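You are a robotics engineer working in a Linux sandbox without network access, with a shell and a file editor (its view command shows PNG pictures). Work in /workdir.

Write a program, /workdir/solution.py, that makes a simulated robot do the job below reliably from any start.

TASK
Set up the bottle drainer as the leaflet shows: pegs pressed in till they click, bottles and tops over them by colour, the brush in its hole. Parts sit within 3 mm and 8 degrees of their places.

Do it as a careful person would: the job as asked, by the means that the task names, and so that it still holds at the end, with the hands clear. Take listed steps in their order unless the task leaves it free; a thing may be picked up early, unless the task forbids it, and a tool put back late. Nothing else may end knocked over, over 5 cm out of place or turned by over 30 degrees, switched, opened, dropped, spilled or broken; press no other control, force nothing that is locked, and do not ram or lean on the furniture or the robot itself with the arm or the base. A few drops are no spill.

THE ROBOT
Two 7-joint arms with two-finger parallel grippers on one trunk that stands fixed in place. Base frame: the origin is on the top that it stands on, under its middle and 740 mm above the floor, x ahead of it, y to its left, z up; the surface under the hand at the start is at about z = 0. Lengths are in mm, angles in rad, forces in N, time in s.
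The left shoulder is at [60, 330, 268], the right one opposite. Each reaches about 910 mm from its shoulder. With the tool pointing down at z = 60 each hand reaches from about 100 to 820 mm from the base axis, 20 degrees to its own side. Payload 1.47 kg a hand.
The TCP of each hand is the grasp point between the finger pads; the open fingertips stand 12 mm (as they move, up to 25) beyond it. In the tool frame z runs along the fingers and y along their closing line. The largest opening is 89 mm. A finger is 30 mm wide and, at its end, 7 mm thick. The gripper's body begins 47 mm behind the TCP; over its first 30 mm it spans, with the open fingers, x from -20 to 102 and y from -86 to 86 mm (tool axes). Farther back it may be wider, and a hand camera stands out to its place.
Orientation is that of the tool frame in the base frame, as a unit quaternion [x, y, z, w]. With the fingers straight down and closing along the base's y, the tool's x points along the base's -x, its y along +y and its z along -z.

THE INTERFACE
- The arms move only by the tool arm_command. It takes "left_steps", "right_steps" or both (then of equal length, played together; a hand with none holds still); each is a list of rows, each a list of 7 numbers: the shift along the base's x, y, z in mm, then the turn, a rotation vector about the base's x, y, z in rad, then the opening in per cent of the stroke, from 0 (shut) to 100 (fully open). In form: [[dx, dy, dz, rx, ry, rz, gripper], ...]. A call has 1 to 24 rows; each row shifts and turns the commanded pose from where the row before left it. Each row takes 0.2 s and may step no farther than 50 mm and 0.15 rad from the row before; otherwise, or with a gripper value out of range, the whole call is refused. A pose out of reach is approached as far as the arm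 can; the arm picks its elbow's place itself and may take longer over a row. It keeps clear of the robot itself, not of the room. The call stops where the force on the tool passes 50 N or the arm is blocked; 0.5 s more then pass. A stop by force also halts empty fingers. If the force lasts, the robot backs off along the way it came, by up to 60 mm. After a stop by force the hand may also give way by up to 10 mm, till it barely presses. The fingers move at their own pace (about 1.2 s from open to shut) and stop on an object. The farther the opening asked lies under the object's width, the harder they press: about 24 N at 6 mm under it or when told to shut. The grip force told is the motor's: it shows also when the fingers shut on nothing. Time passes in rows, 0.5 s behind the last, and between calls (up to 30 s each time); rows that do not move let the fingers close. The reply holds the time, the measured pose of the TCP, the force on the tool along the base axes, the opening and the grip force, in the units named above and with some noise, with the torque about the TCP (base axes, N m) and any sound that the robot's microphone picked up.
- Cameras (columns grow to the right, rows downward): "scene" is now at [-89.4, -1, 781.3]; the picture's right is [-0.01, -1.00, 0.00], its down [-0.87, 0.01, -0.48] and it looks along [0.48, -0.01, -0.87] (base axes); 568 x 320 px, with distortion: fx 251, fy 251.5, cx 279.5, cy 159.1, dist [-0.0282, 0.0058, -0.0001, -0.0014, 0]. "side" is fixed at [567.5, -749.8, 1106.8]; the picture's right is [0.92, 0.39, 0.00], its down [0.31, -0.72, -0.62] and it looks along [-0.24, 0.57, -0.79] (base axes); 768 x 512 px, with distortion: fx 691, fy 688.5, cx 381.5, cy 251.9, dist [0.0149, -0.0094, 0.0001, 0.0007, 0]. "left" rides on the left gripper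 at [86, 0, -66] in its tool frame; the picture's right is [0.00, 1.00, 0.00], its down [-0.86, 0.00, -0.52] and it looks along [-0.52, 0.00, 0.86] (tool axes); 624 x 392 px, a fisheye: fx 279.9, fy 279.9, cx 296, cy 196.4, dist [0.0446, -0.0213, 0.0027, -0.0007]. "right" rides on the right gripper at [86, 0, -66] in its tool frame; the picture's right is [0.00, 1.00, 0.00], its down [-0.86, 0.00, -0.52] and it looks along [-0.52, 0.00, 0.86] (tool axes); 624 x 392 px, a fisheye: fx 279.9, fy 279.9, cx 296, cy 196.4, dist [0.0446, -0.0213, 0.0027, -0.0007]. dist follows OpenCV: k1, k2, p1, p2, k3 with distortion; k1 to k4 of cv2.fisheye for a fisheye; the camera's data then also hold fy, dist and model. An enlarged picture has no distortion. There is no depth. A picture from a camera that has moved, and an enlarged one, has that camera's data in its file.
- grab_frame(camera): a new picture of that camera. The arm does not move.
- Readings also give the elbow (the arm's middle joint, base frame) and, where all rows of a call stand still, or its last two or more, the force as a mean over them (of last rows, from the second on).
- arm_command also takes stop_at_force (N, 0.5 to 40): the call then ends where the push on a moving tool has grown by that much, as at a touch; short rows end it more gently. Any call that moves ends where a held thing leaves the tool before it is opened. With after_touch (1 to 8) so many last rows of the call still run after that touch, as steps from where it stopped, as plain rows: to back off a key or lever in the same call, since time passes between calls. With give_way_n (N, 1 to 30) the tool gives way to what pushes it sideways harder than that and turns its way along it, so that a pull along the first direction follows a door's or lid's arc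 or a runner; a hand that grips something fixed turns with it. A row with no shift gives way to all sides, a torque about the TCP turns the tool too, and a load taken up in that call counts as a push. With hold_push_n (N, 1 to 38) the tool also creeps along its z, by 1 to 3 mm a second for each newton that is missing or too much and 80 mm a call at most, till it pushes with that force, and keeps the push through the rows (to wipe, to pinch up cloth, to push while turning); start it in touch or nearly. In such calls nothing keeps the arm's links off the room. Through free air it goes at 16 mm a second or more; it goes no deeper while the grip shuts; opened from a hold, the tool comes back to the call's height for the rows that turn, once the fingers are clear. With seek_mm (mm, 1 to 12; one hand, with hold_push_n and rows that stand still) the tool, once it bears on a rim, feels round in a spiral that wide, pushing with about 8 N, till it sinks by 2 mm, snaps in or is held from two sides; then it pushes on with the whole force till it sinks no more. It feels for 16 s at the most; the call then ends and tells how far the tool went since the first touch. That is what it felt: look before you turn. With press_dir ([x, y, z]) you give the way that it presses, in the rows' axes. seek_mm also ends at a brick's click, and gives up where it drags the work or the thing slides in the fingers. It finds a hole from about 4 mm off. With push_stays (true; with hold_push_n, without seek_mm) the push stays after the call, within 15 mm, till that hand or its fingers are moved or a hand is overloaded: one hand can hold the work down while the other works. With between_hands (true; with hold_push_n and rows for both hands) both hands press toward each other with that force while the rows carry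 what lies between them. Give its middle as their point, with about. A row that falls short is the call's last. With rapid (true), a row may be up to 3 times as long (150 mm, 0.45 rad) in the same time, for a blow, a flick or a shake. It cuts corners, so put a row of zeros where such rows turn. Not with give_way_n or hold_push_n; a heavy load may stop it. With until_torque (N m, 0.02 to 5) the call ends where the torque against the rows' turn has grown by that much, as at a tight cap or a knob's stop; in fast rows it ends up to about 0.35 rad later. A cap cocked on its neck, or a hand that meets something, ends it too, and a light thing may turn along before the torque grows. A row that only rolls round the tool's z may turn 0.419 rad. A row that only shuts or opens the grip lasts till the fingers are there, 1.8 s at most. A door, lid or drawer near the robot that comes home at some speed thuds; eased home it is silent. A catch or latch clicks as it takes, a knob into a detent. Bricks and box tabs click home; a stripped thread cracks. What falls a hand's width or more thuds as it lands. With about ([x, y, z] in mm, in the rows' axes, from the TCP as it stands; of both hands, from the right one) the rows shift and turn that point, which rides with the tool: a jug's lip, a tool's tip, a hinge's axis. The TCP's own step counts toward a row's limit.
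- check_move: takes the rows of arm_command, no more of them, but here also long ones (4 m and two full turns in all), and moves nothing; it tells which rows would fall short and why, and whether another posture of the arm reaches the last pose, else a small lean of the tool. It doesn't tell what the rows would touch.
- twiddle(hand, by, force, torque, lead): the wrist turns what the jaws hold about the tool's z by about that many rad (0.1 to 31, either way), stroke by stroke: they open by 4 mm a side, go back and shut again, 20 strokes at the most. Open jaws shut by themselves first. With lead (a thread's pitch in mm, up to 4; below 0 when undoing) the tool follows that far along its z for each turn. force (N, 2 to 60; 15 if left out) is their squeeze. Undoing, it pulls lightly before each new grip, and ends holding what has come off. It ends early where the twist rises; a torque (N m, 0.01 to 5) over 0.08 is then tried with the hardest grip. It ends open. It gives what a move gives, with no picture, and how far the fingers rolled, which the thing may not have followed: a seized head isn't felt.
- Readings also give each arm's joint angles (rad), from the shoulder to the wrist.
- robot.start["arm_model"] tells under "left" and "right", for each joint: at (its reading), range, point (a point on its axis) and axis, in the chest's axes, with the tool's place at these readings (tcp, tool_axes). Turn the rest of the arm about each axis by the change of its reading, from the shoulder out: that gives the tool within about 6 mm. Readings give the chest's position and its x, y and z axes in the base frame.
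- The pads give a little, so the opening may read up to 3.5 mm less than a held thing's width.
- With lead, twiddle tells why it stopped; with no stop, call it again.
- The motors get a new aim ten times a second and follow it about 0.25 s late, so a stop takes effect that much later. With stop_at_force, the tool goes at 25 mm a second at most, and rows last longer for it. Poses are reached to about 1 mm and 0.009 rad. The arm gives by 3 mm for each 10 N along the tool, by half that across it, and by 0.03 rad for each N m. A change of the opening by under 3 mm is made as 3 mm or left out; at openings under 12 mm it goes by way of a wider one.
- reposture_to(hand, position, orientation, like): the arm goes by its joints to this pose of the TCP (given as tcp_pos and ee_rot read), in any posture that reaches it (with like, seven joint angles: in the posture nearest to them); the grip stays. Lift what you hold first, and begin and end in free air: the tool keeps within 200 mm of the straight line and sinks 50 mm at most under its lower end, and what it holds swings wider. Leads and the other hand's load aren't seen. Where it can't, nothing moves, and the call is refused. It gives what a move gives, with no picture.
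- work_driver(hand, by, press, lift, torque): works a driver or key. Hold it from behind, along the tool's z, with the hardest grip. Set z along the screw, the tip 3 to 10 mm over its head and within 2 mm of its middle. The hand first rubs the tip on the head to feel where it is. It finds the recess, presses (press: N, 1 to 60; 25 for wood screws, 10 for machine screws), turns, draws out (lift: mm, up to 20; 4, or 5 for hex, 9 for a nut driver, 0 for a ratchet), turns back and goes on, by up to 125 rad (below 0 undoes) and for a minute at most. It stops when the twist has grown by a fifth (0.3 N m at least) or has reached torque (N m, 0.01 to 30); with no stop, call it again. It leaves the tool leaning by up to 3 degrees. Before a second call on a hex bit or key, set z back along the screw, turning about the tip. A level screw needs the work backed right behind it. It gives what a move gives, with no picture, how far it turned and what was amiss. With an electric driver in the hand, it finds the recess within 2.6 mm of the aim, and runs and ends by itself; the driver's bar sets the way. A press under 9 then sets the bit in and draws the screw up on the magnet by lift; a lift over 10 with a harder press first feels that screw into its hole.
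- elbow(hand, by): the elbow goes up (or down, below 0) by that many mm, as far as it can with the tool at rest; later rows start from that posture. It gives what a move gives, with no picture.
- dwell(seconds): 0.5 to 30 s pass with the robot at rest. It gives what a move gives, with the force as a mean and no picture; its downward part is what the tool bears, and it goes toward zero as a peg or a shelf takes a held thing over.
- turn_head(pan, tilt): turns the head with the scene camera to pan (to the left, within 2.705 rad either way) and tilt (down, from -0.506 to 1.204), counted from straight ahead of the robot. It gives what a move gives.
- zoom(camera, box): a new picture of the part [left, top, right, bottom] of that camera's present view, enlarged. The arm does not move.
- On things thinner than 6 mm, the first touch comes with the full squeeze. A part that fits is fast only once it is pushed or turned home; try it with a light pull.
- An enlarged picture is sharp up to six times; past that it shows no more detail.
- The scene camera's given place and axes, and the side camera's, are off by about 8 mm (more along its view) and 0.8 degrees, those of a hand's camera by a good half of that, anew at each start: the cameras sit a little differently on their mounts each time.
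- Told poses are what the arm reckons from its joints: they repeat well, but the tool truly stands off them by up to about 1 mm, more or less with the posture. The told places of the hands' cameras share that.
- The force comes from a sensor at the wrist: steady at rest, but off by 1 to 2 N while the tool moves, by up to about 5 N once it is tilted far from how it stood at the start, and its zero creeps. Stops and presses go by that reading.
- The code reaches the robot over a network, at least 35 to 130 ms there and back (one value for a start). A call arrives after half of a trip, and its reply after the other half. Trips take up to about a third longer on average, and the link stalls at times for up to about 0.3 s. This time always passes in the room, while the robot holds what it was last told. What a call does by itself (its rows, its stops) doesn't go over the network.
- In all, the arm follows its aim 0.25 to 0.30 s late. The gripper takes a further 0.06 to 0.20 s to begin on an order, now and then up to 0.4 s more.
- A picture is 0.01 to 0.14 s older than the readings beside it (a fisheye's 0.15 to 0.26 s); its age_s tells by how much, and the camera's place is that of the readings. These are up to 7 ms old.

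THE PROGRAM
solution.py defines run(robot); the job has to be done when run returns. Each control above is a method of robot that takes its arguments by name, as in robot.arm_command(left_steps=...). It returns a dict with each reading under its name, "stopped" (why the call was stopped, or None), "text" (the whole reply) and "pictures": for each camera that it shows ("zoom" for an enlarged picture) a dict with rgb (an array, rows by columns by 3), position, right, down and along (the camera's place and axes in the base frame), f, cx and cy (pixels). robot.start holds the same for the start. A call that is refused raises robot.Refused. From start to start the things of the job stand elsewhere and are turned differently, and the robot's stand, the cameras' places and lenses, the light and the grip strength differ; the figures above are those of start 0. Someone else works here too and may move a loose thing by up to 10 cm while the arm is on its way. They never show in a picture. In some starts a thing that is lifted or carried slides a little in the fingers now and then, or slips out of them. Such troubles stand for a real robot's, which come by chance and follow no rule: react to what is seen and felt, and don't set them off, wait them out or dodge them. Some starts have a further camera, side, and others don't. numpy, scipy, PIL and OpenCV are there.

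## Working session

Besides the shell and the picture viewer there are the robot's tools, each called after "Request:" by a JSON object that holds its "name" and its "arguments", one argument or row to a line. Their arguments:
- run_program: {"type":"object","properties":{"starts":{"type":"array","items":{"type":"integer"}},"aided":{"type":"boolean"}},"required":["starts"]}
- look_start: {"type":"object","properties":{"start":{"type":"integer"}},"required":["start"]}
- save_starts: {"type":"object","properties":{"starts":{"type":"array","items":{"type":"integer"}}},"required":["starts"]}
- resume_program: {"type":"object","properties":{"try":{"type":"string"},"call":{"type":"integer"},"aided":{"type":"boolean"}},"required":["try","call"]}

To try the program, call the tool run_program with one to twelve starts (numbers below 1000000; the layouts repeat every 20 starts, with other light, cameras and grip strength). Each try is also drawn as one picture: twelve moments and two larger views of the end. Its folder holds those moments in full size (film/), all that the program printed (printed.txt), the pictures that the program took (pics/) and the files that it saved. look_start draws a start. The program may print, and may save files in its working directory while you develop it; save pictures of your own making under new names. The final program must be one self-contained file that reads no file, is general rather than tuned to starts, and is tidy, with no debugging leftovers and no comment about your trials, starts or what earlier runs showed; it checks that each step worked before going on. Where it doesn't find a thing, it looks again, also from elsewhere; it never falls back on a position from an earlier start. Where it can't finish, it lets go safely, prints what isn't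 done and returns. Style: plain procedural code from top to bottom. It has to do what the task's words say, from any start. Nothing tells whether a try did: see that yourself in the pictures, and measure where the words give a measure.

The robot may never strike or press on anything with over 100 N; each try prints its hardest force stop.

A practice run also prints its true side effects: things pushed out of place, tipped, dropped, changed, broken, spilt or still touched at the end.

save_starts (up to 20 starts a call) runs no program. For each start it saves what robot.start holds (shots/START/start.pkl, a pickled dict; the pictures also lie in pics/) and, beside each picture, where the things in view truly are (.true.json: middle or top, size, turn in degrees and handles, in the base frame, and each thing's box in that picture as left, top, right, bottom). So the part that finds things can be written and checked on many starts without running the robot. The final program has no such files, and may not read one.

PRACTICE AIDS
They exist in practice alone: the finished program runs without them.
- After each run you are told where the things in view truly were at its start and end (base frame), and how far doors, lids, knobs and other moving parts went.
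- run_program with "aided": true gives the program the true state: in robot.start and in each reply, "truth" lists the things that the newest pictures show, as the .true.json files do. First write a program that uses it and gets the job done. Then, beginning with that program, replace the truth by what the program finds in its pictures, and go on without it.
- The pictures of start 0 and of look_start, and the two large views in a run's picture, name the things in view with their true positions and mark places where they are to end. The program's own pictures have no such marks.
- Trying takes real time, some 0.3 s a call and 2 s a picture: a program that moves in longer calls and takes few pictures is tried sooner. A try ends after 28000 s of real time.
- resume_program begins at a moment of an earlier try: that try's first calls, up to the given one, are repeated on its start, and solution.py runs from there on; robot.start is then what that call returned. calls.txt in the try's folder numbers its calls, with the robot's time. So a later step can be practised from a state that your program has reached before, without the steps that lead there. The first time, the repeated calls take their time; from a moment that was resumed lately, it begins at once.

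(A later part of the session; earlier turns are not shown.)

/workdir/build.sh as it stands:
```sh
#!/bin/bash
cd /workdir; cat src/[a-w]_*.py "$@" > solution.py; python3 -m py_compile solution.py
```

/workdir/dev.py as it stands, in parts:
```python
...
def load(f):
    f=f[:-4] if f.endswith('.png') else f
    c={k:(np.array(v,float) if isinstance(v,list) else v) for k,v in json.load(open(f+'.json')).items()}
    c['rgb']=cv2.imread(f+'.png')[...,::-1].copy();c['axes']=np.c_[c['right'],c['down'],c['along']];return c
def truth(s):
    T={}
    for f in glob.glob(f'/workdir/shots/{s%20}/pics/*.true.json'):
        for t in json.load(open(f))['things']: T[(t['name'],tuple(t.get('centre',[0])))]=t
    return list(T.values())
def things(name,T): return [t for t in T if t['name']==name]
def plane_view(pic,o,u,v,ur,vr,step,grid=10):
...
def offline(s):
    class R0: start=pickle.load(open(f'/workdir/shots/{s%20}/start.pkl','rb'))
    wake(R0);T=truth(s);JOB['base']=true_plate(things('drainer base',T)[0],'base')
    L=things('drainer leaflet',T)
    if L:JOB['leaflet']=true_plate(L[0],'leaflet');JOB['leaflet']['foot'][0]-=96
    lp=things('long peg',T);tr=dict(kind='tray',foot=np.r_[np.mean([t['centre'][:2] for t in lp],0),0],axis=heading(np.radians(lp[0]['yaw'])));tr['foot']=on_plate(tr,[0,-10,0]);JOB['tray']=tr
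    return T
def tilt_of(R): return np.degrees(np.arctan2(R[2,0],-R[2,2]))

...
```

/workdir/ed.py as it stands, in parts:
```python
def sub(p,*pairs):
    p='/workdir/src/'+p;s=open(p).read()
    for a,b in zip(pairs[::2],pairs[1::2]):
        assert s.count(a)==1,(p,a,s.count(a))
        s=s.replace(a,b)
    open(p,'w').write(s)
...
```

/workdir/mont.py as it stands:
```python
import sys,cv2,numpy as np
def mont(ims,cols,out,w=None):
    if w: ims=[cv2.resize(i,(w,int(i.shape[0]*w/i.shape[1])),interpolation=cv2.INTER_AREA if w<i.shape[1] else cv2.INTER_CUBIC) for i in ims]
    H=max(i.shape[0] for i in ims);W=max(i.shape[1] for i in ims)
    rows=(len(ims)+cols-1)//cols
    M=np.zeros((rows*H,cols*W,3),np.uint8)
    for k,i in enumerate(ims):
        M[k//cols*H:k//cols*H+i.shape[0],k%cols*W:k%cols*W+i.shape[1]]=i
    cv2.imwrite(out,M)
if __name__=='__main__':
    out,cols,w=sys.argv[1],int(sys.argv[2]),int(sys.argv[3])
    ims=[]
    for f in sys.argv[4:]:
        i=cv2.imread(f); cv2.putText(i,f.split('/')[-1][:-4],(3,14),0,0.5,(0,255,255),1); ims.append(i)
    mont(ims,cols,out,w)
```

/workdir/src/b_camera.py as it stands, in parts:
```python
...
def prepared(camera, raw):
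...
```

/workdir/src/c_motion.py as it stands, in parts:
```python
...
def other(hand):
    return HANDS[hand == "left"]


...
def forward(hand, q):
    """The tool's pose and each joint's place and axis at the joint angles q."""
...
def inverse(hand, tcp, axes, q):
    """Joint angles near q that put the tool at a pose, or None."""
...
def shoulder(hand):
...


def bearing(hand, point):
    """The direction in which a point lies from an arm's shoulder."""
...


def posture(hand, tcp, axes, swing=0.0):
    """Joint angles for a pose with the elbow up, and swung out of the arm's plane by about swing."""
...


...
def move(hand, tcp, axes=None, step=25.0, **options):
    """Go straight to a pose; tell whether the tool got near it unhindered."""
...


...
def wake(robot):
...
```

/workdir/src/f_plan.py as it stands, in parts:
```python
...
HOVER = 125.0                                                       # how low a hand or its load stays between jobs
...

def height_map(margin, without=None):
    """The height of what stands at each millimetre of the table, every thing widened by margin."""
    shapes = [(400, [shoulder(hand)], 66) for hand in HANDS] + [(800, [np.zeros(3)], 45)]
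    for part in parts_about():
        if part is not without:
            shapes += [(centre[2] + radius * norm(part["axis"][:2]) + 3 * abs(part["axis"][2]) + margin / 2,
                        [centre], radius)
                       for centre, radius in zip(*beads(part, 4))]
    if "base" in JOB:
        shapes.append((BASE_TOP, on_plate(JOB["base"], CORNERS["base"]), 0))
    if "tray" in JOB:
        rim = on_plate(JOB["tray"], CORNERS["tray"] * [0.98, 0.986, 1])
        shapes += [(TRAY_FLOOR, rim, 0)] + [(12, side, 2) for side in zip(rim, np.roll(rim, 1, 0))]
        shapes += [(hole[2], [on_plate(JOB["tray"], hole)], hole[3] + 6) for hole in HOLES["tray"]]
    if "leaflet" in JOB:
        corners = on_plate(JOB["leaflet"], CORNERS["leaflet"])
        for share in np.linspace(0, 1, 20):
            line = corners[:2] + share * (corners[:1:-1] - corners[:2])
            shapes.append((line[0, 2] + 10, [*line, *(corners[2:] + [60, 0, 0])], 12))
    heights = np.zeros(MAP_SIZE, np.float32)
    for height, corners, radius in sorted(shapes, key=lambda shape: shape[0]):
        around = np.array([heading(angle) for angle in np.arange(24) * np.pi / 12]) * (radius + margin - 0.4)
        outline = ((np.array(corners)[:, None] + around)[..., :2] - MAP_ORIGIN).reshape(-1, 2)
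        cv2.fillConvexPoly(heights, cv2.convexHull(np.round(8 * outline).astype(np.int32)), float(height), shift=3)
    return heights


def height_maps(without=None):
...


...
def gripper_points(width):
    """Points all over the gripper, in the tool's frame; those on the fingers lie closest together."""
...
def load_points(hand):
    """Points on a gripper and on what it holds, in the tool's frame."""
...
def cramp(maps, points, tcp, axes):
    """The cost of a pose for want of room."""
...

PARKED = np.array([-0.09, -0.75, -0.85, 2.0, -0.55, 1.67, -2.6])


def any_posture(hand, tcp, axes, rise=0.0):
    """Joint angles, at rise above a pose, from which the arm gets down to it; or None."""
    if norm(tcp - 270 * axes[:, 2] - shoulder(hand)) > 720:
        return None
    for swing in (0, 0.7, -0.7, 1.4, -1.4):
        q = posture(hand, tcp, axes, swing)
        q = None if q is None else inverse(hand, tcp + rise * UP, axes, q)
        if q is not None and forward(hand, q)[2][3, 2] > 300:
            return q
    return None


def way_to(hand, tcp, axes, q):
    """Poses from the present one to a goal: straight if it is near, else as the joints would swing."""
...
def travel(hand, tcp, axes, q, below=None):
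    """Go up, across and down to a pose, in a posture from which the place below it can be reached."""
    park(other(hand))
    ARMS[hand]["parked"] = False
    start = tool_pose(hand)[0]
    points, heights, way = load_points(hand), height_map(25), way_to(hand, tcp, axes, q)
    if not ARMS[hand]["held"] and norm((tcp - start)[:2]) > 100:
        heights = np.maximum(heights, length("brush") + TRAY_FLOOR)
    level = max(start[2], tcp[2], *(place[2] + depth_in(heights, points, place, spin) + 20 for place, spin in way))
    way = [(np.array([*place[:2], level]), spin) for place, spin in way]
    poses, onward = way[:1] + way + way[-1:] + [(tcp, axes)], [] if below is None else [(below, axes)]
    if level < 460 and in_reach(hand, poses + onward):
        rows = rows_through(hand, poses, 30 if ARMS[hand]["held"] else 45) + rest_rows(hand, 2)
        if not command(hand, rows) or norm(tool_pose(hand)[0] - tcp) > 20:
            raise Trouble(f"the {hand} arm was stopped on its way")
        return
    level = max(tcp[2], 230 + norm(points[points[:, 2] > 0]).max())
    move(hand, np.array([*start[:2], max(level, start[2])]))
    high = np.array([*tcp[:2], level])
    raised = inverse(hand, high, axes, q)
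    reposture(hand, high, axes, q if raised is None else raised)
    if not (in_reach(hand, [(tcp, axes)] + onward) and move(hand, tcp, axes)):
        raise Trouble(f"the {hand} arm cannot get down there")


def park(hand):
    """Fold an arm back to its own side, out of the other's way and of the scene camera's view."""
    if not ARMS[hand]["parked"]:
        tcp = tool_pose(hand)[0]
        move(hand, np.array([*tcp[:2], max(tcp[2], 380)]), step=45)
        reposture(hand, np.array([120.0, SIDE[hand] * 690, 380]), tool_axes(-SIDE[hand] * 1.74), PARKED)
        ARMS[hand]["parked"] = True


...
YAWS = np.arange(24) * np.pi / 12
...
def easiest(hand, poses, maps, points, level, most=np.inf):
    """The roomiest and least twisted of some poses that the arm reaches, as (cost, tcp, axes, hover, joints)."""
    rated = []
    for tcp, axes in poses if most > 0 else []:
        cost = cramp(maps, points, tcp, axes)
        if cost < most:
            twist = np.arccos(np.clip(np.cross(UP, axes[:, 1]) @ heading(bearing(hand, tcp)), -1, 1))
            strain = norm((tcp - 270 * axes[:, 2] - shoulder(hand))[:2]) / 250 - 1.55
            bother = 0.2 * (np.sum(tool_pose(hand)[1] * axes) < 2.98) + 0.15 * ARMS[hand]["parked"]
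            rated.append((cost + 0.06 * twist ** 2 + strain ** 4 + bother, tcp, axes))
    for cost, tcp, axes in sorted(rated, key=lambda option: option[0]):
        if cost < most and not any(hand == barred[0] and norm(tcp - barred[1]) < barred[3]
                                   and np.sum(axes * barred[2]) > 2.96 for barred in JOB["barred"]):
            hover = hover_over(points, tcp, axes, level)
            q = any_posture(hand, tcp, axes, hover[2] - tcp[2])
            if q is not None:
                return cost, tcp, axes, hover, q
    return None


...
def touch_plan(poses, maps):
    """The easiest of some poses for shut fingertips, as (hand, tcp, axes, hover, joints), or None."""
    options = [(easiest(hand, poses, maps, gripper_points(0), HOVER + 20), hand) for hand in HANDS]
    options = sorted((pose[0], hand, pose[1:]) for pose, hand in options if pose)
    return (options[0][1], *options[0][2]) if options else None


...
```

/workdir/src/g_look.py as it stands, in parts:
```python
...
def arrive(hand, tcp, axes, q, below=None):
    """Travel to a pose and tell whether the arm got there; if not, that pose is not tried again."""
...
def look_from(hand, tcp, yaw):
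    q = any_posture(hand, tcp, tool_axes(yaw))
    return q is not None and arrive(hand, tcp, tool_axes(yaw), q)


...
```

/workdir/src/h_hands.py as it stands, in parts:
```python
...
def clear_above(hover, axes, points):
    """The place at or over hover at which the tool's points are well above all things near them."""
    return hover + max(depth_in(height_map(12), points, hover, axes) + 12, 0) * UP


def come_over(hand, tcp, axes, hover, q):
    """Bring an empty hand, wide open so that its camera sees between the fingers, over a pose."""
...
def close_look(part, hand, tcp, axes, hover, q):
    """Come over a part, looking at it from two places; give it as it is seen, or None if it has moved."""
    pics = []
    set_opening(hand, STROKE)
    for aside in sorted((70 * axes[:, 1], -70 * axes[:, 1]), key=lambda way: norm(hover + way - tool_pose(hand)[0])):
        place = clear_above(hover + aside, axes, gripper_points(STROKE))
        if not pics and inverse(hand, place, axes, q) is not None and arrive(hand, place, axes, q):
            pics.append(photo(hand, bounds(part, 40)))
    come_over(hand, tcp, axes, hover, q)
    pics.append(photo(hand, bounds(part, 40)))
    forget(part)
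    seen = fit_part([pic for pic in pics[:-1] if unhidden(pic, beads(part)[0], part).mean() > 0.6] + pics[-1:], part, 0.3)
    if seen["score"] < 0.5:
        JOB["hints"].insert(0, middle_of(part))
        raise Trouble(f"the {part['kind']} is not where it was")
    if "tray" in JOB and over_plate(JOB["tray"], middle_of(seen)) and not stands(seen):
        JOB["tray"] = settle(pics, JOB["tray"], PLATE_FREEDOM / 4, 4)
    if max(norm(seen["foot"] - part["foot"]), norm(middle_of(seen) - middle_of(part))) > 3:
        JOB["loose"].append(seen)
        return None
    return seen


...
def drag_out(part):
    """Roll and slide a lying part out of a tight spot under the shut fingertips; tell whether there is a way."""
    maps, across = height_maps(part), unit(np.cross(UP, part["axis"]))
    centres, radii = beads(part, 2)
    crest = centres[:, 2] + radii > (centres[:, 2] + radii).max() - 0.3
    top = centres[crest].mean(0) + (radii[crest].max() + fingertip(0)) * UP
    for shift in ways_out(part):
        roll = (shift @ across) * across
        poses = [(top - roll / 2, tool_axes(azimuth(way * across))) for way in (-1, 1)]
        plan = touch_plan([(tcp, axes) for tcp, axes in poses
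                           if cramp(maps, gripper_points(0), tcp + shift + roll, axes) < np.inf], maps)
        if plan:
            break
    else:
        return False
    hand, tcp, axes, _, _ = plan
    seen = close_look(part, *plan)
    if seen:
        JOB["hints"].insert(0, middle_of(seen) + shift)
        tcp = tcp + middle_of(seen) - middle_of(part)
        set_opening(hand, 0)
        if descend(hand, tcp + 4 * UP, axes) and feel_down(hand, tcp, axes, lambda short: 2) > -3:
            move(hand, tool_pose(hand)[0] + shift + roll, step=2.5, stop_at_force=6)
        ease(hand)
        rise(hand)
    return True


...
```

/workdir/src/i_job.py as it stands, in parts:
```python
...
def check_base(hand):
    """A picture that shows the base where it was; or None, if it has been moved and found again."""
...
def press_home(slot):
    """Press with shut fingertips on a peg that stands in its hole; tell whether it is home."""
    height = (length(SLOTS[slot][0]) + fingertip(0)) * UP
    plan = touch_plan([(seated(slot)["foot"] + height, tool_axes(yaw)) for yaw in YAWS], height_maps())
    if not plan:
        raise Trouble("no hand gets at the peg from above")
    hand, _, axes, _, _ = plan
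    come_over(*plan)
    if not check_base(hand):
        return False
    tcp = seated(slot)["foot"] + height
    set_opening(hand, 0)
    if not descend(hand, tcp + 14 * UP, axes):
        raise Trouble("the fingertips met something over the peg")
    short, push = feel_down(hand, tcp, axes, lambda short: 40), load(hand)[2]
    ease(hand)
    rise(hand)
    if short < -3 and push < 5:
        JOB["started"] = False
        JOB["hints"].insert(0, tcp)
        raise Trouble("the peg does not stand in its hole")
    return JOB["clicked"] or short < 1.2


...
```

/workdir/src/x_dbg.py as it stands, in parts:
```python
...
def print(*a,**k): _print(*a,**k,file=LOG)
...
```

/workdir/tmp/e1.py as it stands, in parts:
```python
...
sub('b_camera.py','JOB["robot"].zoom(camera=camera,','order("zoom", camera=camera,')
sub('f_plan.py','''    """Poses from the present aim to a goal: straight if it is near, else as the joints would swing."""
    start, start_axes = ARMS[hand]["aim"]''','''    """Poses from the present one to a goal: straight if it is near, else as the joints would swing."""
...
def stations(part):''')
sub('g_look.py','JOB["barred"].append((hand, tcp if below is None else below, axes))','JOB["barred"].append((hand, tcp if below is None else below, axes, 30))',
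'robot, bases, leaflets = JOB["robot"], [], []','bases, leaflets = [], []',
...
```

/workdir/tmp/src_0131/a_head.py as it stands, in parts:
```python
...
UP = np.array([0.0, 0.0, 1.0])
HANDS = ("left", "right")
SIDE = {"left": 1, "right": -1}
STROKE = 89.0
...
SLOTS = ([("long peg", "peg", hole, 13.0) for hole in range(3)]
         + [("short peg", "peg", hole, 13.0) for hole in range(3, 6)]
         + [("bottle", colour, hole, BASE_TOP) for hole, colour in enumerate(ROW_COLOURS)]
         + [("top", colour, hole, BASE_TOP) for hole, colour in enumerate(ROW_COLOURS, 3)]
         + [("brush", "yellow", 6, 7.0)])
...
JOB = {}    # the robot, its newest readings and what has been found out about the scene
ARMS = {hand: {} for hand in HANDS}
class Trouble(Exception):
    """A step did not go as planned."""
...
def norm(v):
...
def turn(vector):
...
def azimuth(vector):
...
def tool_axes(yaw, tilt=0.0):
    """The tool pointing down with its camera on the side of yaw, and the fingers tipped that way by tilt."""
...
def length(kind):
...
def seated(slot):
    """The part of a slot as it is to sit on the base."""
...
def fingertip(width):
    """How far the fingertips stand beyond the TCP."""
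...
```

```bash
cd /workdir && grep -iE "stop|force" runs/021_start5/calls.txt | head; ls runs/021_start5/film; python3 mont.py tmp/m.png 2 640 runs/021_start5/film/0[1-4]*.png; cat > tmp/t4.py <<'EOF'
from dev import *
for s in range(20):
    T=truth(s);print(s,[(t['name'],t['centre'][:2]) for t in T if t['name'] in('glass brush',) or 'shirt' in t['name'] and 'orange' in t['name']][:2], len(glob.glob(f'shots/{s}/pics/*side*.png')))
EOF
./py tmp/t4.py
```

```text
00_0s.png
01_13s.png
02_16s.png
03_23s.png
04_32s.png
05_42s.png
06_47s.png
07_58s.png
08_68s.png
09_78s.png
10_83s.png
11_92s.png
0 [] 1
1 [] 1
2 [] 1
3 [] 1
4 [] 1
5 [] 1
6 [] 1
7 [] 1
8 [] 1
9 [] 1
10 [] 1
11 [] 1
12 [] 1
13 [] 1
14 [] 1
15 [] 1
16 [] 1
17 [] 1
18 [] 1
19 [] 1
```

View /workdir/tmp/m.png

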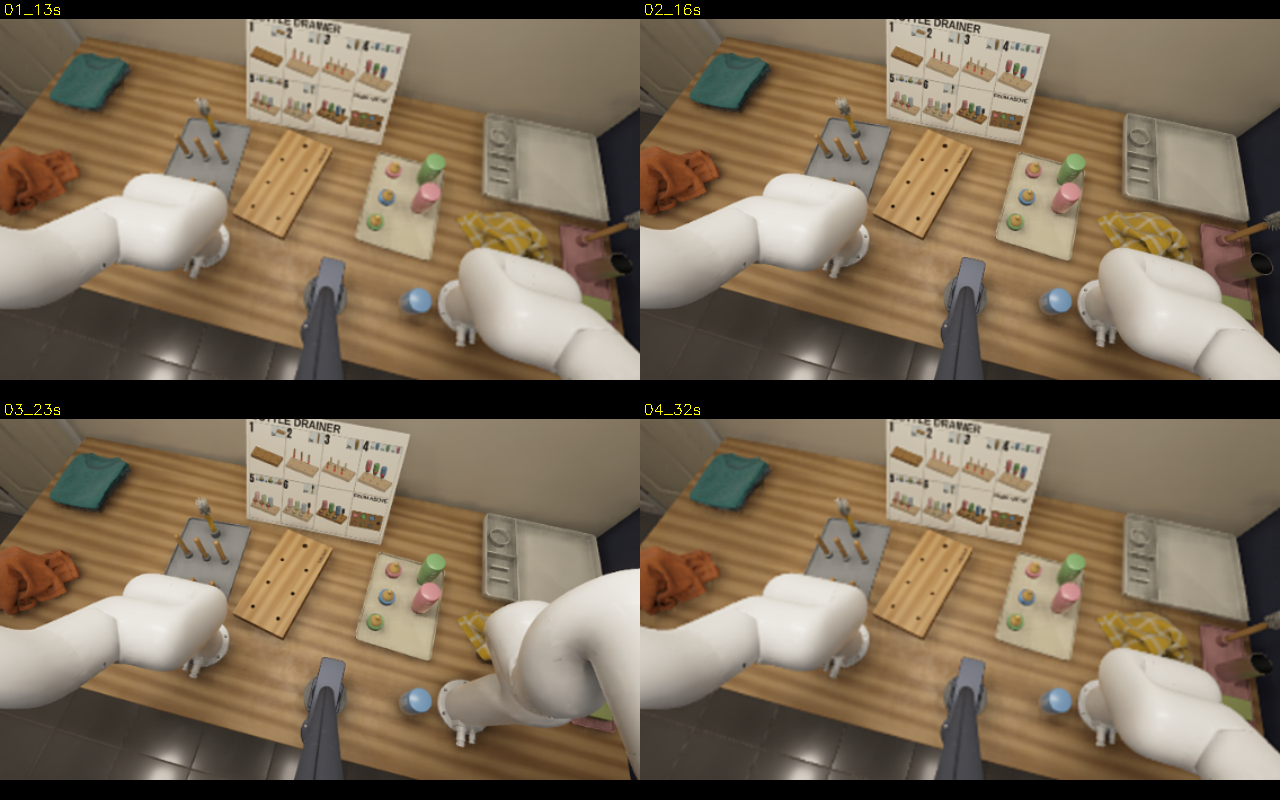

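```bash
cd /workdir && cat > tmp/t4.py <<'EOF'
from dev import *
ims=[]
for s in range(20):
    p=load(glob.glob(f'shots/{s}/pics/*scene.png')[0]);T=truth(s)
    im=plane_view(p,np.zeros(3),np.array([0,-1.,0]),np.array([1.,0,0]),(450,1050),(-100,750),2.5,100)
    cv2.putText(im,str(s),(60,40),0,.8,(0,255,0),2);ims.append(im)
cv2.imwrite('tmp/m.png',np.vstack([np.hstack(ims[i:i+7]+[ims[0]*0]*(7-len(ims[i:i+7]))) for i in (0,7,14)]))
EOF
./py tmp/t4.py; grep -h "glass brush" -o runs/*/printed.txt | head -1; ls runs/020_start5/ | grep -v pkl
```

```text
calls.txt
film
film.png
log.txt
pics
printed.txt
solution.py
```

View /workdir/tmp/m.png

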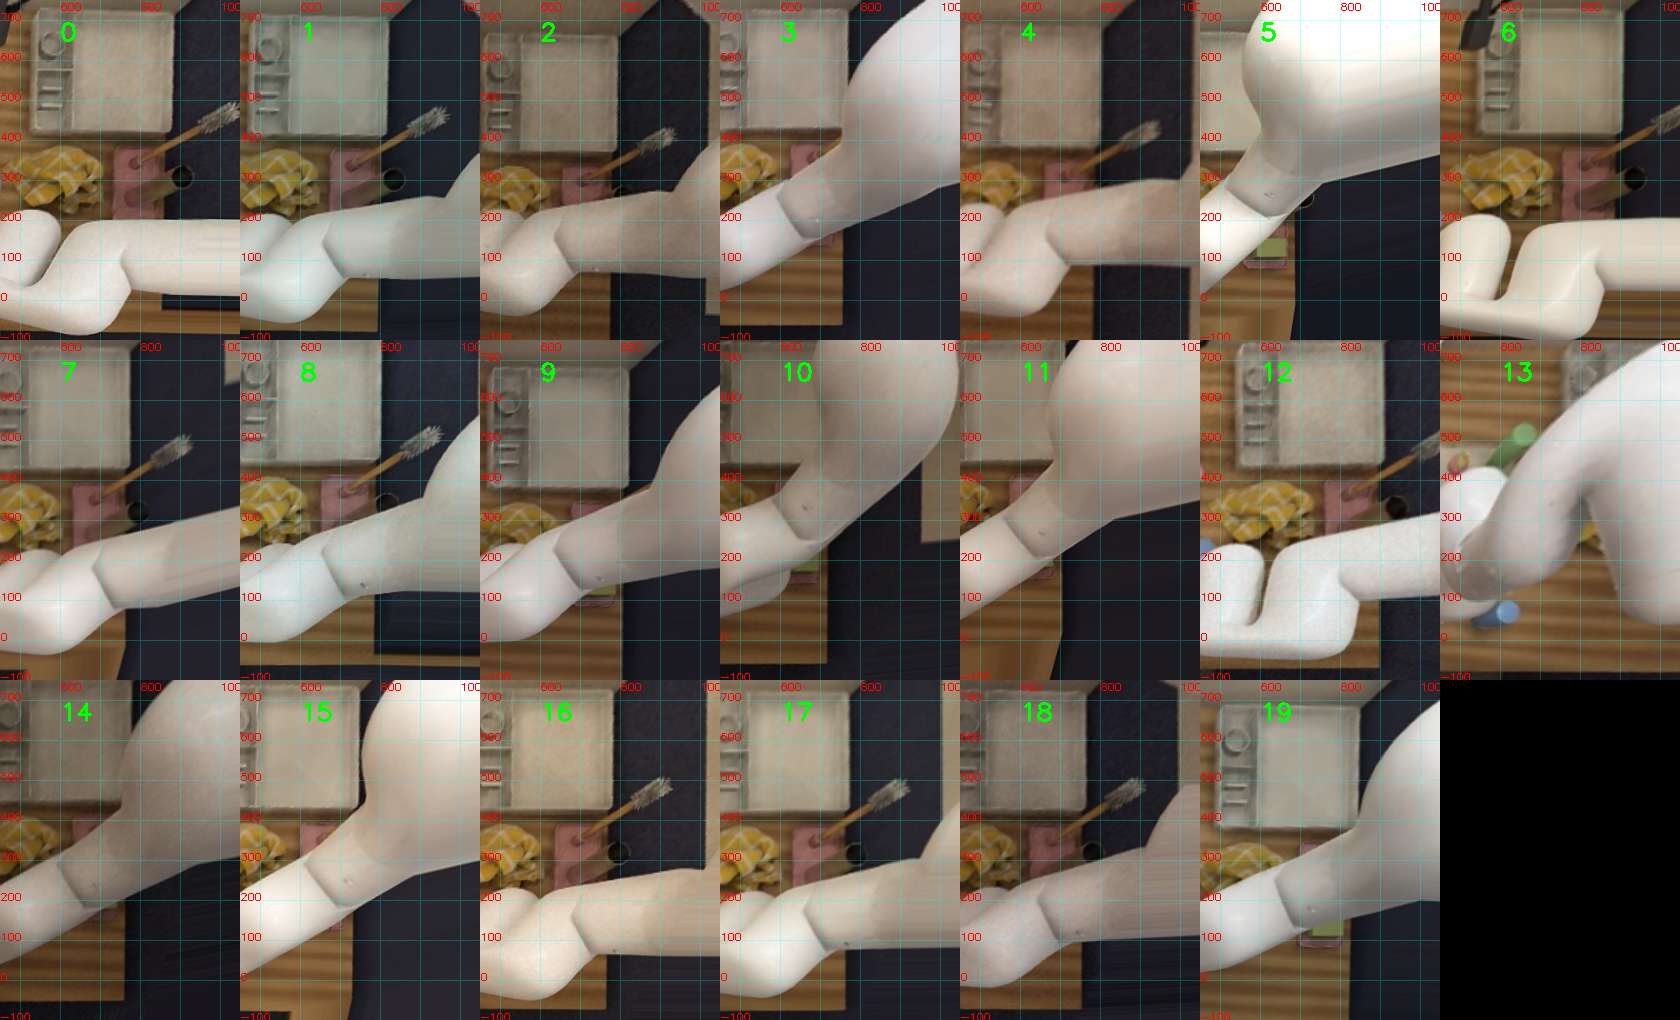

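```bash
cd /workdir && cat > src/x9.py <<'EOF'
import pickle
def run(robot):
    wake(robot);D=[]
    move('right',np.array([350,-150,380.]));
    for i,(pan,tilt) in enumerate(((-1.4,0.5),(-0.9,0.3),(1.3,0.5),(-2.4,0.5),(0,0.1))):
        robot.turn_head(pan=pan,tilt=tilt);p=robot.grab_frame(camera='scene')['pictures']['scene'];cv2.imwrite(f'h{i}.png',p['rgb'][...,::-1]);D.append(prepared('scene',p))
    pickle.dump(D,open('h.pkl','wb'))
    park('left');park('right');robot.turn_head(pan=-1.4,tilt=0.5);p=robot.grab_frame(camera='scene')['pictures']['scene'];cv2.imwrite(f'h5.png',p['rgb'][...,::-1])
EOF
./build.sh src/x9.py
```

```text
(no output)
```

Request:
{"name": "run_program", "arguments": {
  "starts": [5],
  "aided": true
}}

```text
start 5: the program ran to its end; ended at 29 s after 17 calls; force stops 0; side effects: none; picture: runs/022_start5/film.png
truly, at the start (base frame, mm): drainer base middle [278.0, 177.0, 14.0], turned -13.0 degrees; pink baby bottle middle [291.0, -194.0, 57.0], turned -94.0 degrees; pink bottle top middle [385.0, -112.0, 30.0], turned -94.0 degrees; green baby bottle middle [379.0, -200.0, 57.0], turned -94.0 degrees; green bottle top middle [219.0, -87.0, 30.0], turned 139.0 degrees; blue baby bottle middle [32.0, -196.0, 53.0], turned -178.0 degrees; blue bottle top middle [297.0, -106.0, 30.0], turned -94.0 degrees; teat brush middle [383.0, 425.0, 79.0], turned -87.0 degrees; long peg middle [295.0, 476.0, 54.0], turned -87.0 degrees; long peg middle [298.0, 421.0, 54.0], turned -87.0 degrees; long peg middle [301.0, 366.0, 54.0], turned -87.0 degrees; short peg middle [171.0, 482.0, 11.0], turned 169.0 degrees; short peg middle [208.0, 416.0, 24.0], turned -87.0 degrees; short peg middle [211.0, 361.0,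 24.0], turned -87.0 degrees; drainer leaflet middle [562.0, 147.0, 133.0], turned -89.0 degrees; grey tray middle [288.0, 420.0, 13.0], turned -87.0 degrees
truly, at the end (base frame, mm): drainer base middle [278.0, 177.0, 14.0], turned -13.0 degrees; pink baby bottle middle [291.0, -194.0, 57.0], turned -94.0 degrees; pink bottle top middle [385.0, -112.0, 30.0], turned -94.0 degrees; green baby bottle middle [379.0, -200.0, 57.0], turned -94.0 degrees; green bottle top middle [219.0, -87.0, 30.0], turned 139.0 degrees; blue baby bottle middle [32.0, -196.0, 53.0], turned -178.0 degrees; blue bottle top middle [297.0, -106.0, 30.0], turned -94.0 degrees; teat brush middle [383.0, 425.0, 79.0], turned -87.0 degrees; long peg middle [295.0, 476.0, 54.0], turned -87.0 degrees; long peg middle [298.0, 421.0, 54.0], turned -87.0 degrees; long peg middle [301.0, 366.0, 54.0], turned -87.0 degrees; short peg middle [171.0, 482.0, 11.0], turned 169.0 degrees; short peg middle [208.0, 416.0, 24.0], turned -87.0 degrees; short peg middle [211.0, 361.0, 24.0], turned -87.0 degrees; glass brush middle [300.0, -635.0, 99.0], turned -90.0 degrees; steel beaker middle [215.0, -635.0, 57.0], turned -90.0 degrees
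```

```bash
cd /workdir && python3 mont.py tmp/m.png 3 568 runs/022_start5/h?.png
```

```text
(no output)
```

View /workdir/tmp/m.png

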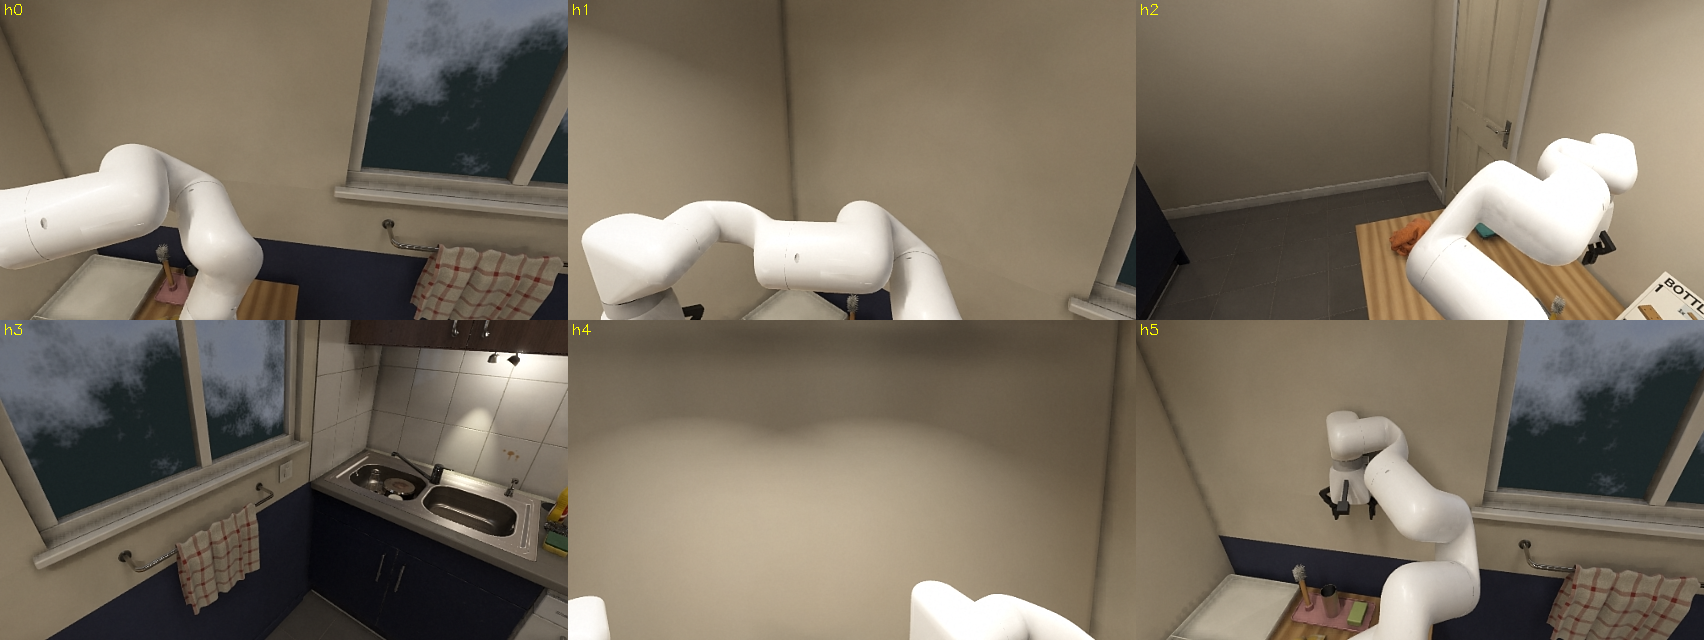

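```bash
cd /workdir; cat > tmp/t5.py <<'EOF'
from dev import *
D=pickle.load(open('runs/022_start5/h.pkl','rb'))
def ray(p,u):
    n=cv2.undistortPoints(np.array([[u]],float),np.array([[p['f'],0,p['cx']],[0,p['fy'],p['cy']],[0,0,1]]),np.array(p['dist'],float))[0,0];return p['axes']@[*n,1]
p=D[1];print(p['position'])
for u in((216,20),(223,180)): r=ray(p,u);print('corner az',np.degrees(azimuth(r)),[ (x,round(p['position'][1]+(x-p['position'][0])*r[1]/r[0])) for x in(680,700,720,750)])
p=D[0]
for u in((297,286),(240,282),(90,255)): r=ray(p,u);print('table',p['position']-r*p['position'][2]/r[2])
for s in range(20):
    T=truth(s);print(s,things('drainer leaflet',T)[0]['centre'][:2] if things('drainer leaflet',T) else None,end='; ')
print()
offline(5);JOB.pop('leaflet');JOB.pop('base');JOB.pop('tray');M=height_maps()
L=pickle.load(open('runs/021_start5/oracle.pkl','rb'));import collections,re
for name,part in(('own',L[:500]),('mast',L[500:])):
  C=collections.defaultdict(lambda:[0,0]);why=collections.Counter()
  for h,tcp,ax,ok,t in part:
    q=any_posture(h,tcp,ax,80);c=cramp(M,gripper_points(60),tcp,ax)
    d=norm((tcp-230*ax[:,2]-shoulder(h)*(name=='own'))[:2])
    C[('q' if q is not None else '-','room' if c<1 else 'tight' if c<9 else 'hit',int(min(d,280)//40*40))][ok]+=1
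    if not ok and q is not None and c<1: why[re.findall(r'\(row \d+: ([^;]*)',t)[0]]+=1
  print(name,' '.join('%s%s%d:%d/%d'%(*k,v[1],sum(v)) for k,v in sorted(C.items())));print(why)
EOF
./py tmp/t5.py
```

```text
[-95.9 -81.1 851.2]
corner az -39.86130593857452 [(680, -729), (700, -746), (720, -762), (750, -787)]
corner az -39.299228631243004 [(680, -716), (700, -733), (720, -749), (750, -773)]
table [ -97.91 -713.33    0.  ]
table [  99.44 -695.4     0.  ]
table [ 707.7  -707.52    0.  ]
0 [615.0, -38.0]; 1 [609.0, 22.0]; 2 [559.0, 4.0]; 3 [615.0, 85.0]; 4 [560.0, 72.0]; 5 [562.0, 147.0]; 6 [615.0, -15.0]; 7 None; 8 [615.0, 85.0]; 9 [560.0, 24.0]; 10 [615.0, 135.0]; 11 [607.0, 125.0]; 12 [615.0, -15.0]; 13 [611.0, -152.0]; 14 [615.0, 85.0]; 15 [615.0, 135.0]; 16 [613.0, 126.0]; 17 None; 18 None; 19 [555.0, 2.0]; 
own -hit0:0/13 -hit40:0/31 -hit80:5/76 -hit120:12/58 -hit160:2/18 -room120:29/32 -room160:44/45 -tight120:5/7 -tight160:2/4 qhit80:0/1 qhit120:0/1 qhit160:2/8 qhit200:6/14 qhit240:7/10 qhit280:3/9 qroom120:0/1 qroom160:9/9 qroom200:60/64 qroom240:37/38 qroom280:52/52 qtight120:1/1 qtight160:2/3 qtight200:1/3 qtight240:0/1 qtight280:1/1
Counter({"the arm would meet the robot's body": 4, 'joint 2, 4 at its end (1 is at the shoulder)': 1, 'joint 2, 7 at its end (1 is at the shoulder)': 1})
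mast -hit120:1/2 -hit200:2/2 -hit240:0/2 -hit280:0/1 -room120:2/2 -room160:3/3 -room200:1/1 -room240:1/1 qhit0:1/8 qhit40:5/24 qhit80:13/20 qhit120:3/12 qhit160:4/9 qhit200:1/3 qhit240:1/1 qhit280:0/1 qroom80:3/3 qroom120:12/13 qroom160:13/14 qroom200:11/11 qroom240:9/10 qroom280:4/4 qtight80:1/1 qtight120:1/1 qtight200:1/1
Counter({"the arm would meet the robot's body": 3})
```

```bash
cd /workdir && cat > tmp/t6.py <<'EOF'
from dev import *
offline(5);JOB.pop('leaflet');JOB.pop('base');JOB.pop('tray');M=height_maps()
L=pickle.load(open('runs/021_start5/oracle.pkl','rb'));rng=np.random.default_rng(1);n=0
lo,hi=ARMS['right']['model']['range'].T
for h,tcp,ax,ok,t in L[:500]:
    if ok and cramp(M,gripper_points(60),tcp,ax)<1 and any_posture(h,tcp,ax,80) is None:
        S=[q for q in (inverse(h,tcp,ax,rng.uniform(lo,hi)) for _ in range(60)) if q is not None]
        S.sort(key=lambda q:-forward(h,q)[2][3,2]);n+=1
        if n<16: print((tcp-shoulder(h)*[1,1,0]).round(),'t%d'%tilt_of(ax),'camdir %d'%((np.degrees(azimuth(np.cross(UP,ax[:,1]))-bearing(h,tcp))+180)%360-180),len(S),[(q.round(1),round(forward(h,q)[2][3,2])) for q in S[:2]],'in' if 'short' not in t else 'other',[posture(h,tcp,ax,s) is not None for s in(0,.7,1.4)])
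EOF
./py tmp/t6.py
```

```text
[-99. 164.  89.] t-28 camdir 126 7 [(array([-2.8, -0.2, -0.4,  2.9,  2.3, -0.7,  2.7]), 565), (array([-1.4,  0.4, -2. ,  2.8,  2.8, -0.5,  1.9]), 549)] other [False, False, False]
[222. -14. 114.] t-28 camdir 132 11 [(array([-2.8,  0.2, -2.8,  2.8,  2.4, -0.7,  2.2]), 565), (array([ 0.3, -0.2,  0.4,  2.8,  2.4, -0.7,  2.2]), 564)] in [False, False, False]
[-90. 152.  59.] t14 camdir -53 11 [(array([ 2.9, -0.2, -0.2,  2.9,  2.5, -0.5, -1. ]), 565), (array([-0.2,  0.2,  2.9,  2.9,  2.5, -0.5, -1. ]), 565)] other [False, False, False]
[ -68. -185.   38.] t-14 camdir -107 7 [(array([-2.1,  0. , -0.3,  2.8, -2.6, -0.5, -2.3]), 560), (array([ 0.5, -0. , -2.9,  2.8, -2.6, -0.5, -2.3]), 560)] other [False, False, False]
[210. -17.  84.] t-14 camdir -119 17 [(array([-0.5, -0.1,  0. ,  2.7, -2.7, -0.6, -1.9]), 566), (array([ 0.4, -0.2, -0.8,  2.7, -3. , -0.5, -1.5]), 562)] other [True, True, True]
[ -85. -176.   81.] t28 camdir 53 9 [(array([-0. ,  0.1, -2.9,  2.9, -2.3, -0.7,  0.5]), 565), (array([-0. ,  0.1, -3. ,  2.9, -2.3, -0.7,  0.5]), 565)] other [False, False, False]
[138.  47. 119.] t0 camdir -46 9 [(array([ 0.8, -0.5, -0.3,  2.8,  3. , -0.8, -2. ]), 553), (array([ 0.8, -0.5, -0.3,  2.8,  2.9, -0.8, -2. ]), 553)] other [False, False, False]
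[   7. -176.   93.] t0 camdir 136 10 [(array([ 1.1,  0.3, -2.7,  2.7, -3. , -0.7,  0.5]), 563), (array([-1. , -0.3, -0.5,  2.7,  3. , -0.7,  1. ]), 563)] in [False, False, False]
[131. 183.  61.] t14 camdir 31 14 [(array([ 0.4, -0.2,  0.2,  2.8, -2.5, -0.4,  1.6]), 566), (array([-2.3,  0.2,  2.9,  2.8, -2.7, -0.4,  1.8]), 566)] other [False, False, False]
[ 27. 174.  73.] t0 camdir 11 7 [(array([-2.3,  0.2, -2.6,  2.7, -3. , -0.6,  2.7]), 564), (array([ 0.8, -0.2,  0.5,  2.7, -2.9, -0.6,  2.7]), 564)] other [False, False, False]
[ -91. -149.   47.] t0 camdir 112 10 [(array([ 0.2,  0.1, -2.4,  2.8, -3. , -0.5,  0.9]), 564), (array([ 0.2,  0.1, -2.4,  2.8, -3. , -0.5,  0.9]), 564)] in [False, False, False]
[151.  13.  34.] t-14 camdir 64 8 [(array([-0.2,  0.1,  0.7,  2.8,  2.7, -0.5,  2.8]), 556), (array([-1.9, -0.1,  2.3,  2.7,  3. , -0.5,  2.5]), 555)] other [False, False, False]
[221.  63.  65.] t28 camdir 43 14 [(array([ 2.2,  0.1, -2.8,  3. , -2. , -0.6,  0.4]), 564), (array([-0.8, -0.1,  0.2,  3. , -2. , -0.6,  0.4]), 564)] other [False, False, False]
[ 110. -129.   85.] t14 camdir -90 13 [(array([ 3. ,  0.1,  2.9,  2.8,  2.7, -0.7, -0.8]), 566), (array([ 2. ,  0.2, -2.5,  2.7,  2.9, -0.7, -1. ]), 564)] other [True, False, False]
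[ 140. -137.   74.] t28 camdir 43 6 [(array([-2.2, -0.2,  0.4,  3. , -2.1, -0.7,  0.4]), 565), (array([-0.9, -0.2, -0.8,  3. , -2.4, -0.5,  0.7]), 562)] other [False, False, False]
```

```bash
cd /workdir && cat > tmp/e3.py <<'EOF'
from ed import *
sub('f_plan.py','''def height_map(margin, without=None):
    """The height of what stands at each millimetre of the table, every thing widened by margin."""
    shapes = [(400, [shoulder(hand)], 66) for hand in HANDS] + [(800, [np.zeros(3)], 45)]
''','''def corner():
    """The table stands in a corner of the room: how far ahead and to the right the hands may go."""
    return JOB["leaflet"]["foot"] + [190, -770, 0] if "leaflet" in JOB else np.array([650.0, -650, 0])


def off_walls(points, tcp, axes):
    """The place nearest to tcp at which the tool's points are clear of the walls."""
    beyond = points @ axes.T + tcp - corner()
    return tcp - [max(beyond[:, 0].max(), 0), min(beyond[:, 1].min(), 0), 0]


def height_map(margin, without=None, fixtures=True):
    """The height of what stands at each millimetre of the table, every thing widened by margin."""
    shapes = []
    if fixtures:
        shapes += [(400, [shoulder(hand)], 66) for hand in HANDS] + [(800, [np.zeros(3)], 45)]
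        shapes += [(800, [corner(), corner() + wall], 30) for wall in ([-1200, 0, 0], [0, 2200, 0])]
''',
'''PARKED = np.array([-0.09, -0.75, -0.85, 2.0, -0.55, 1.67, -2.6])
''','''PARKED = np.array([0.0, -0.85, -0.6, 1.8, -0.45, 1.5, -2.4])      # with the elbow behind the shoulder
''',
'''        if q is not None and forward(hand, q)[2][3, 2] > 300:''','''        if q is not None and np.all(forward(hand, q)[2][3, 1:] > [corner()[1] + 50, 300]):''',
'''    points, heights, way = load_points(hand), height_map(25), way_to(hand, tcp, axes, q)
''','''    points, heights = load_points(hand), height_map(25, fixtures=False)
    way = [(off_walls(points, place, spin), spin) for place, spin in way_to(hand, tcp, axes, q)]
''',
'''    level = max(tcp[2], 230 + norm(''','''    if min(start[1], tcp[1]) < corner()[1] + 200:
        raise Trouble(f"the {hand} arm has no room to swing round")
    level = max(tcp[2], 230 + norm(''',
'np.array([120.0, SIDE[hand] * 690, 380]), tool_axes(-SIDE[hand] * 1.74)','np.array([150.0, SIDE[hand] * 540, 380]), tool_axes(-SIDE[hand] * 1.9)',
'''            strain = norm((tcp - 270 * axes[:, 2] - shoulder(hand))[:2]) / 250 - 1.55
''','''            own, others = (norm((tcp - 270 * axes[:, 2] - shoulder(arm))[:2]) for arm in (hand, other(hand)))
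            strain = (own / 250 - 1.55) ** 4 + max(230 - others, 0) / 15
''','0.06 * twist ** 2 + strain ** 4 + bother','0.06 * twist ** 2 + strain + bother',
'''        if cost < most and not any(hand == barred[0] and norm(tcp - barred[1]) < barred[3]
                                   and np.sum(axes * barred[2]) > 2.96 for barred in JOB["barred"]):''',
'''        if cost < most and not any(hand == arm and norm(tcp - place) + 30 * norm(axes - spin).sum() < radius
                                   for arm, place, spin, radius in JOB["barred"]):''')
sub('g_look.py','''    q = any_posture(hand, tcp, tool_axes(yaw))
    return q is not None and arrive(hand, tcp, tool_axes(yaw), q)''','''    tcp = off_walls(load_points(hand), tcp, tool_axes(yaw))
    q = any_posture(hand, tcp, tool_axes(yaw))
    return q is not None and arrive(hand, tcp, tool_axes(yaw), q)''')
sub('h_hands.py','height_map(12)','height_map(12, fixtures=False)',
'''    top = centres[crest].mean(0) + (radii[crest].max() + fingertip(0)) * UP
''','''    top = centres[crest].mean(0) + radii[crest].max() * UP
    ways = [turn(lean * across) @ tool_axes(azimuth(side * across)) for lean in (0, 0.3, -0.3, 0.6, -0.6)
            for side in (-1, 1)]
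''',
'''        poses = [(top - roll / 2, tool_axes(azimuth(way * across))) for way in (-1, 1)]
''','''        poses = [(top - roll / 2 - axes @ [0, np.clip(-99 * axes[2, 1], -7, 7), fingertip(0)], axes) for axes in ways]
''',
'''        place = clear_above(hover + aside, axes, gripper_points(STROKE))
''','''        place = clear_above(off_walls(gripper_points(STROKE), hover + aside, axes), axes, gripper_points(STROKE))
''')
sub('i_job.py','''    height = (length(SLOTS[slot][0]) + fingertip(0)) * UP
    plan = touch_plan([(seated(slot)["foot"] + height, tool_axes(yaw)) for yaw in YAWS], height_maps())
    if not plan:
        raise Trouble("no hand gets at the peg from above")
    hand, _, axes, _, _ = plan
    come_over(*plan)
    if not check_base(hand):
        return False
    tcp = seated(slot)["foot"] + height
''','''    foot, maps = seated(slot)["foot"], height_maps()
    dome = foot + (length(SLOTS[slot][0]) - 7) * UP
    for tilts in ((0,), (0.22, -0.22), (0.35, -0.35)):
        ways = [tool_axes(yaw, tilt) for yaw in YAWS for tilt in tilts]
        plan = touch_plan([(dome - (7 + fingertip(0)) * axes[:, 2], axes) for axes in ways], maps)
        if plan:
            break
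    else:
        raise Trouble("no hand gets at the peg from above")
    hand, tcp, axes, _, _ = plan
    come_over(*plan)
    if not check_base(hand):
        return False
    tcp = tcp + seated(slot)["foot"] - foot
''')
sub('f_plan.py','''    options = [(easiest(hand, poses, maps, gripper_points(0), HOVER + 20), hand) for hand in HANDS]''','''    options = [(easiest(hand, poses, maps, gripper_points(0), HOVER + 20, 4), hand) for hand in HANDS]''')
EOF
./py tmp/e3.py; cat > tmp/t3.py <<'EOF'
from dev import *
offline(5);print(corner())
h='right';P=np.array([150.,-540,380]);q=inverse(h,P,tool_axes(1.9),PARKED);print(q,forward(h,q)[2].round())
rng=np.random.default_rng(0);G=gripper_points(89);W=[]
for i in range(600):
    t=np.array([rng.uniform(50,480),rng.uniform(-350,250),380]);ax=tool_axes(rng.uniform(0,6.28),rng.choice([0,0,0,.25,-.25,.5,-.5,1]));q0=any_posture(h,t,ax)
    if q0 is None or norm(t-shoulder(h))<180: continue
    pts=np.vstack([G@forward(h,q0+s*(q-q0))[1].T+forward(h,q0+s*(q-q0))[0] for s in np.linspace(0,1,15)]);W.append((pts[:,1].min(),pts[:,0].max(),pts[:,2].min()))
print(np.percentile(W,[0,5,50,95,100],axis=0))
EOF
./py tmp/t3.py; grep -c reposture runs/020*/log.txt;  grep reposture runs/020*/log.txt | grep -v "690. 380\|690.  380" | cut -c1-130 | head -20
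```

```text
[ 656. -623.    0.]
[-0.14 -1.02 -0.47  2.23 -0.41  1.86 -2.42] [[  60. -330.  268.]
 [  60. -330.  268.]
 [-188. -295.  420.]
 [-167. -321.  461.]
 [  84. -502.  627.]
 [  84. -502.  627.]
 [ 150. -540.  530.]]
[[-616.23  251.33  327.74]
 [-601.32  334.76  348.68]
 [-601.32  469.3   364.38]
 [-601.32  579.92  367.79]
 [-601.32  716.03  367.79]]
runs/020_start0/log.txt:8
runs/020_start1/log.txt:6
runs/020_start3/log.txt:36
runs/020_start5/log.txt:86
runs/020_start3/log.txt:  907 #606 REFUSED reposture_to was refused: it found no way there; nothing moved
runs/020_start3/log.txt:  907 #606 reposture (left,[  41.5 -196.8  287.8],yaw60/t-29,[ 1.6 -0.1 -0.   2.2  0.4  0.7  2.3]) RAISED 
runs/020_start3/log.txt:  908 #609 REFUSED reposture_to was refused: it found no way there; nothing moved
runs/020_start3/log.txt:  908 #609 reposture (left,[ 162.7 -266.8  287.8],yaw60/t-29,[ 1.4  0.2 -0.1  1.8  0.5  0.9  2.1]) RAISED 
runs/020_start3/log.txt:  909 #612 REFUSED reposture_to was refused: it found no way there; nothing moved
runs/020_start3/log.txt:  909 #612 reposture (left,[ 102.1 -231.8  287.8],yaw60/t-29,[ 1.5  0.  -0.1  2.   0.5  0.8  2.2]) RAISED 
runs/020_start3/log.txt:  917 #616 reposture (left,[ 169.7 -249.9  287.8],yaw75/t-29,[ 1.4  0.1 -0.1  1.9  0.4  0.7  2.4]) -> None
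runs/020_start3/log.txt:  922 #619 reposture (left,[  34.5 -213.7  599.7],yaw75/t-29,[1.3 0.2 0.4 0.9 0.  1.6 2.9]) -> None
runs/020_start3/log.txt:  925 #625 REFUSED reposture_to was refused: it found no way there; nothing moved
runs/020_start3/log.txt:  925 #625 reposture (left,[ 102.1 -231.8  287.8],yaw75/t-29,[ 1.6 -0.  -0.1  2.1  0.3  0.6  2.6]) RAISED 
runs/020_start3/log.txt:  931 #628 reposture (left,[  36.8 -205.   764. ],yaw-105/t57,[ 1.3  0.1  0.2  0.8  0.2  1.3 -0.2]) -> Non
runs/020_start3/log.txt:  934 #634 REFUSED reposture_to was refused: it found no way there; nothing moved
runs/020_start3/log.txt:  934 #634 reposture (left,[ 104.4 -223.1  287.8],yaw-105/t57,[ 2.1 -0.1 -0.5  2.3  1.6  0.2 -1.8]) RAISED
runs/020_start3/log.txt:  936 #637 REFUSED reposture_to was refused: it found no way there; nothing moved
runs/020_start3/log.txt:  936 #637 reposture (left,[  46.  -189.   287.8],yaw-120/t57,[ 1.7 -0.2 -0.2  2.4  1.4  0.5 -1.8]) RAISED
runs/020_start3/log.txt:  939 #639 reposture (left,[ 167.2 -259.   287.8],yaw-120/t57,[ 1.5  0.1 -0.3  2.1  1.3  0.8 -1.8]) -> Non
runs/020_start3/log.txt:  940 #643 REFUSED reposture_to was refused: it found no way there; nothing moved
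runs/020_start3/log.txt:  940 #643 reposture (left,[ 106.6 -224.   287.8],yaw-120/t57,[ 1.6 -0.1 -0.3  2.2  1.4  0.6 -1.8]) RAISED
runs/020_start3/log.txt:  983 #668 reposture (right,[317.1  39.8 347.4],yaw-75/t-28,[ 1.  -0.3 -0.2  2.1  0.4  1.1  2. ]) -> None
runs/020_start3/log.txt: 1110 #757 reposture (right,[251.1 204.6 295.3],yaw-0/t29,[ 1.4  0.2  0.1  1.7 -0.5  1.2  1.6]) -> None
```

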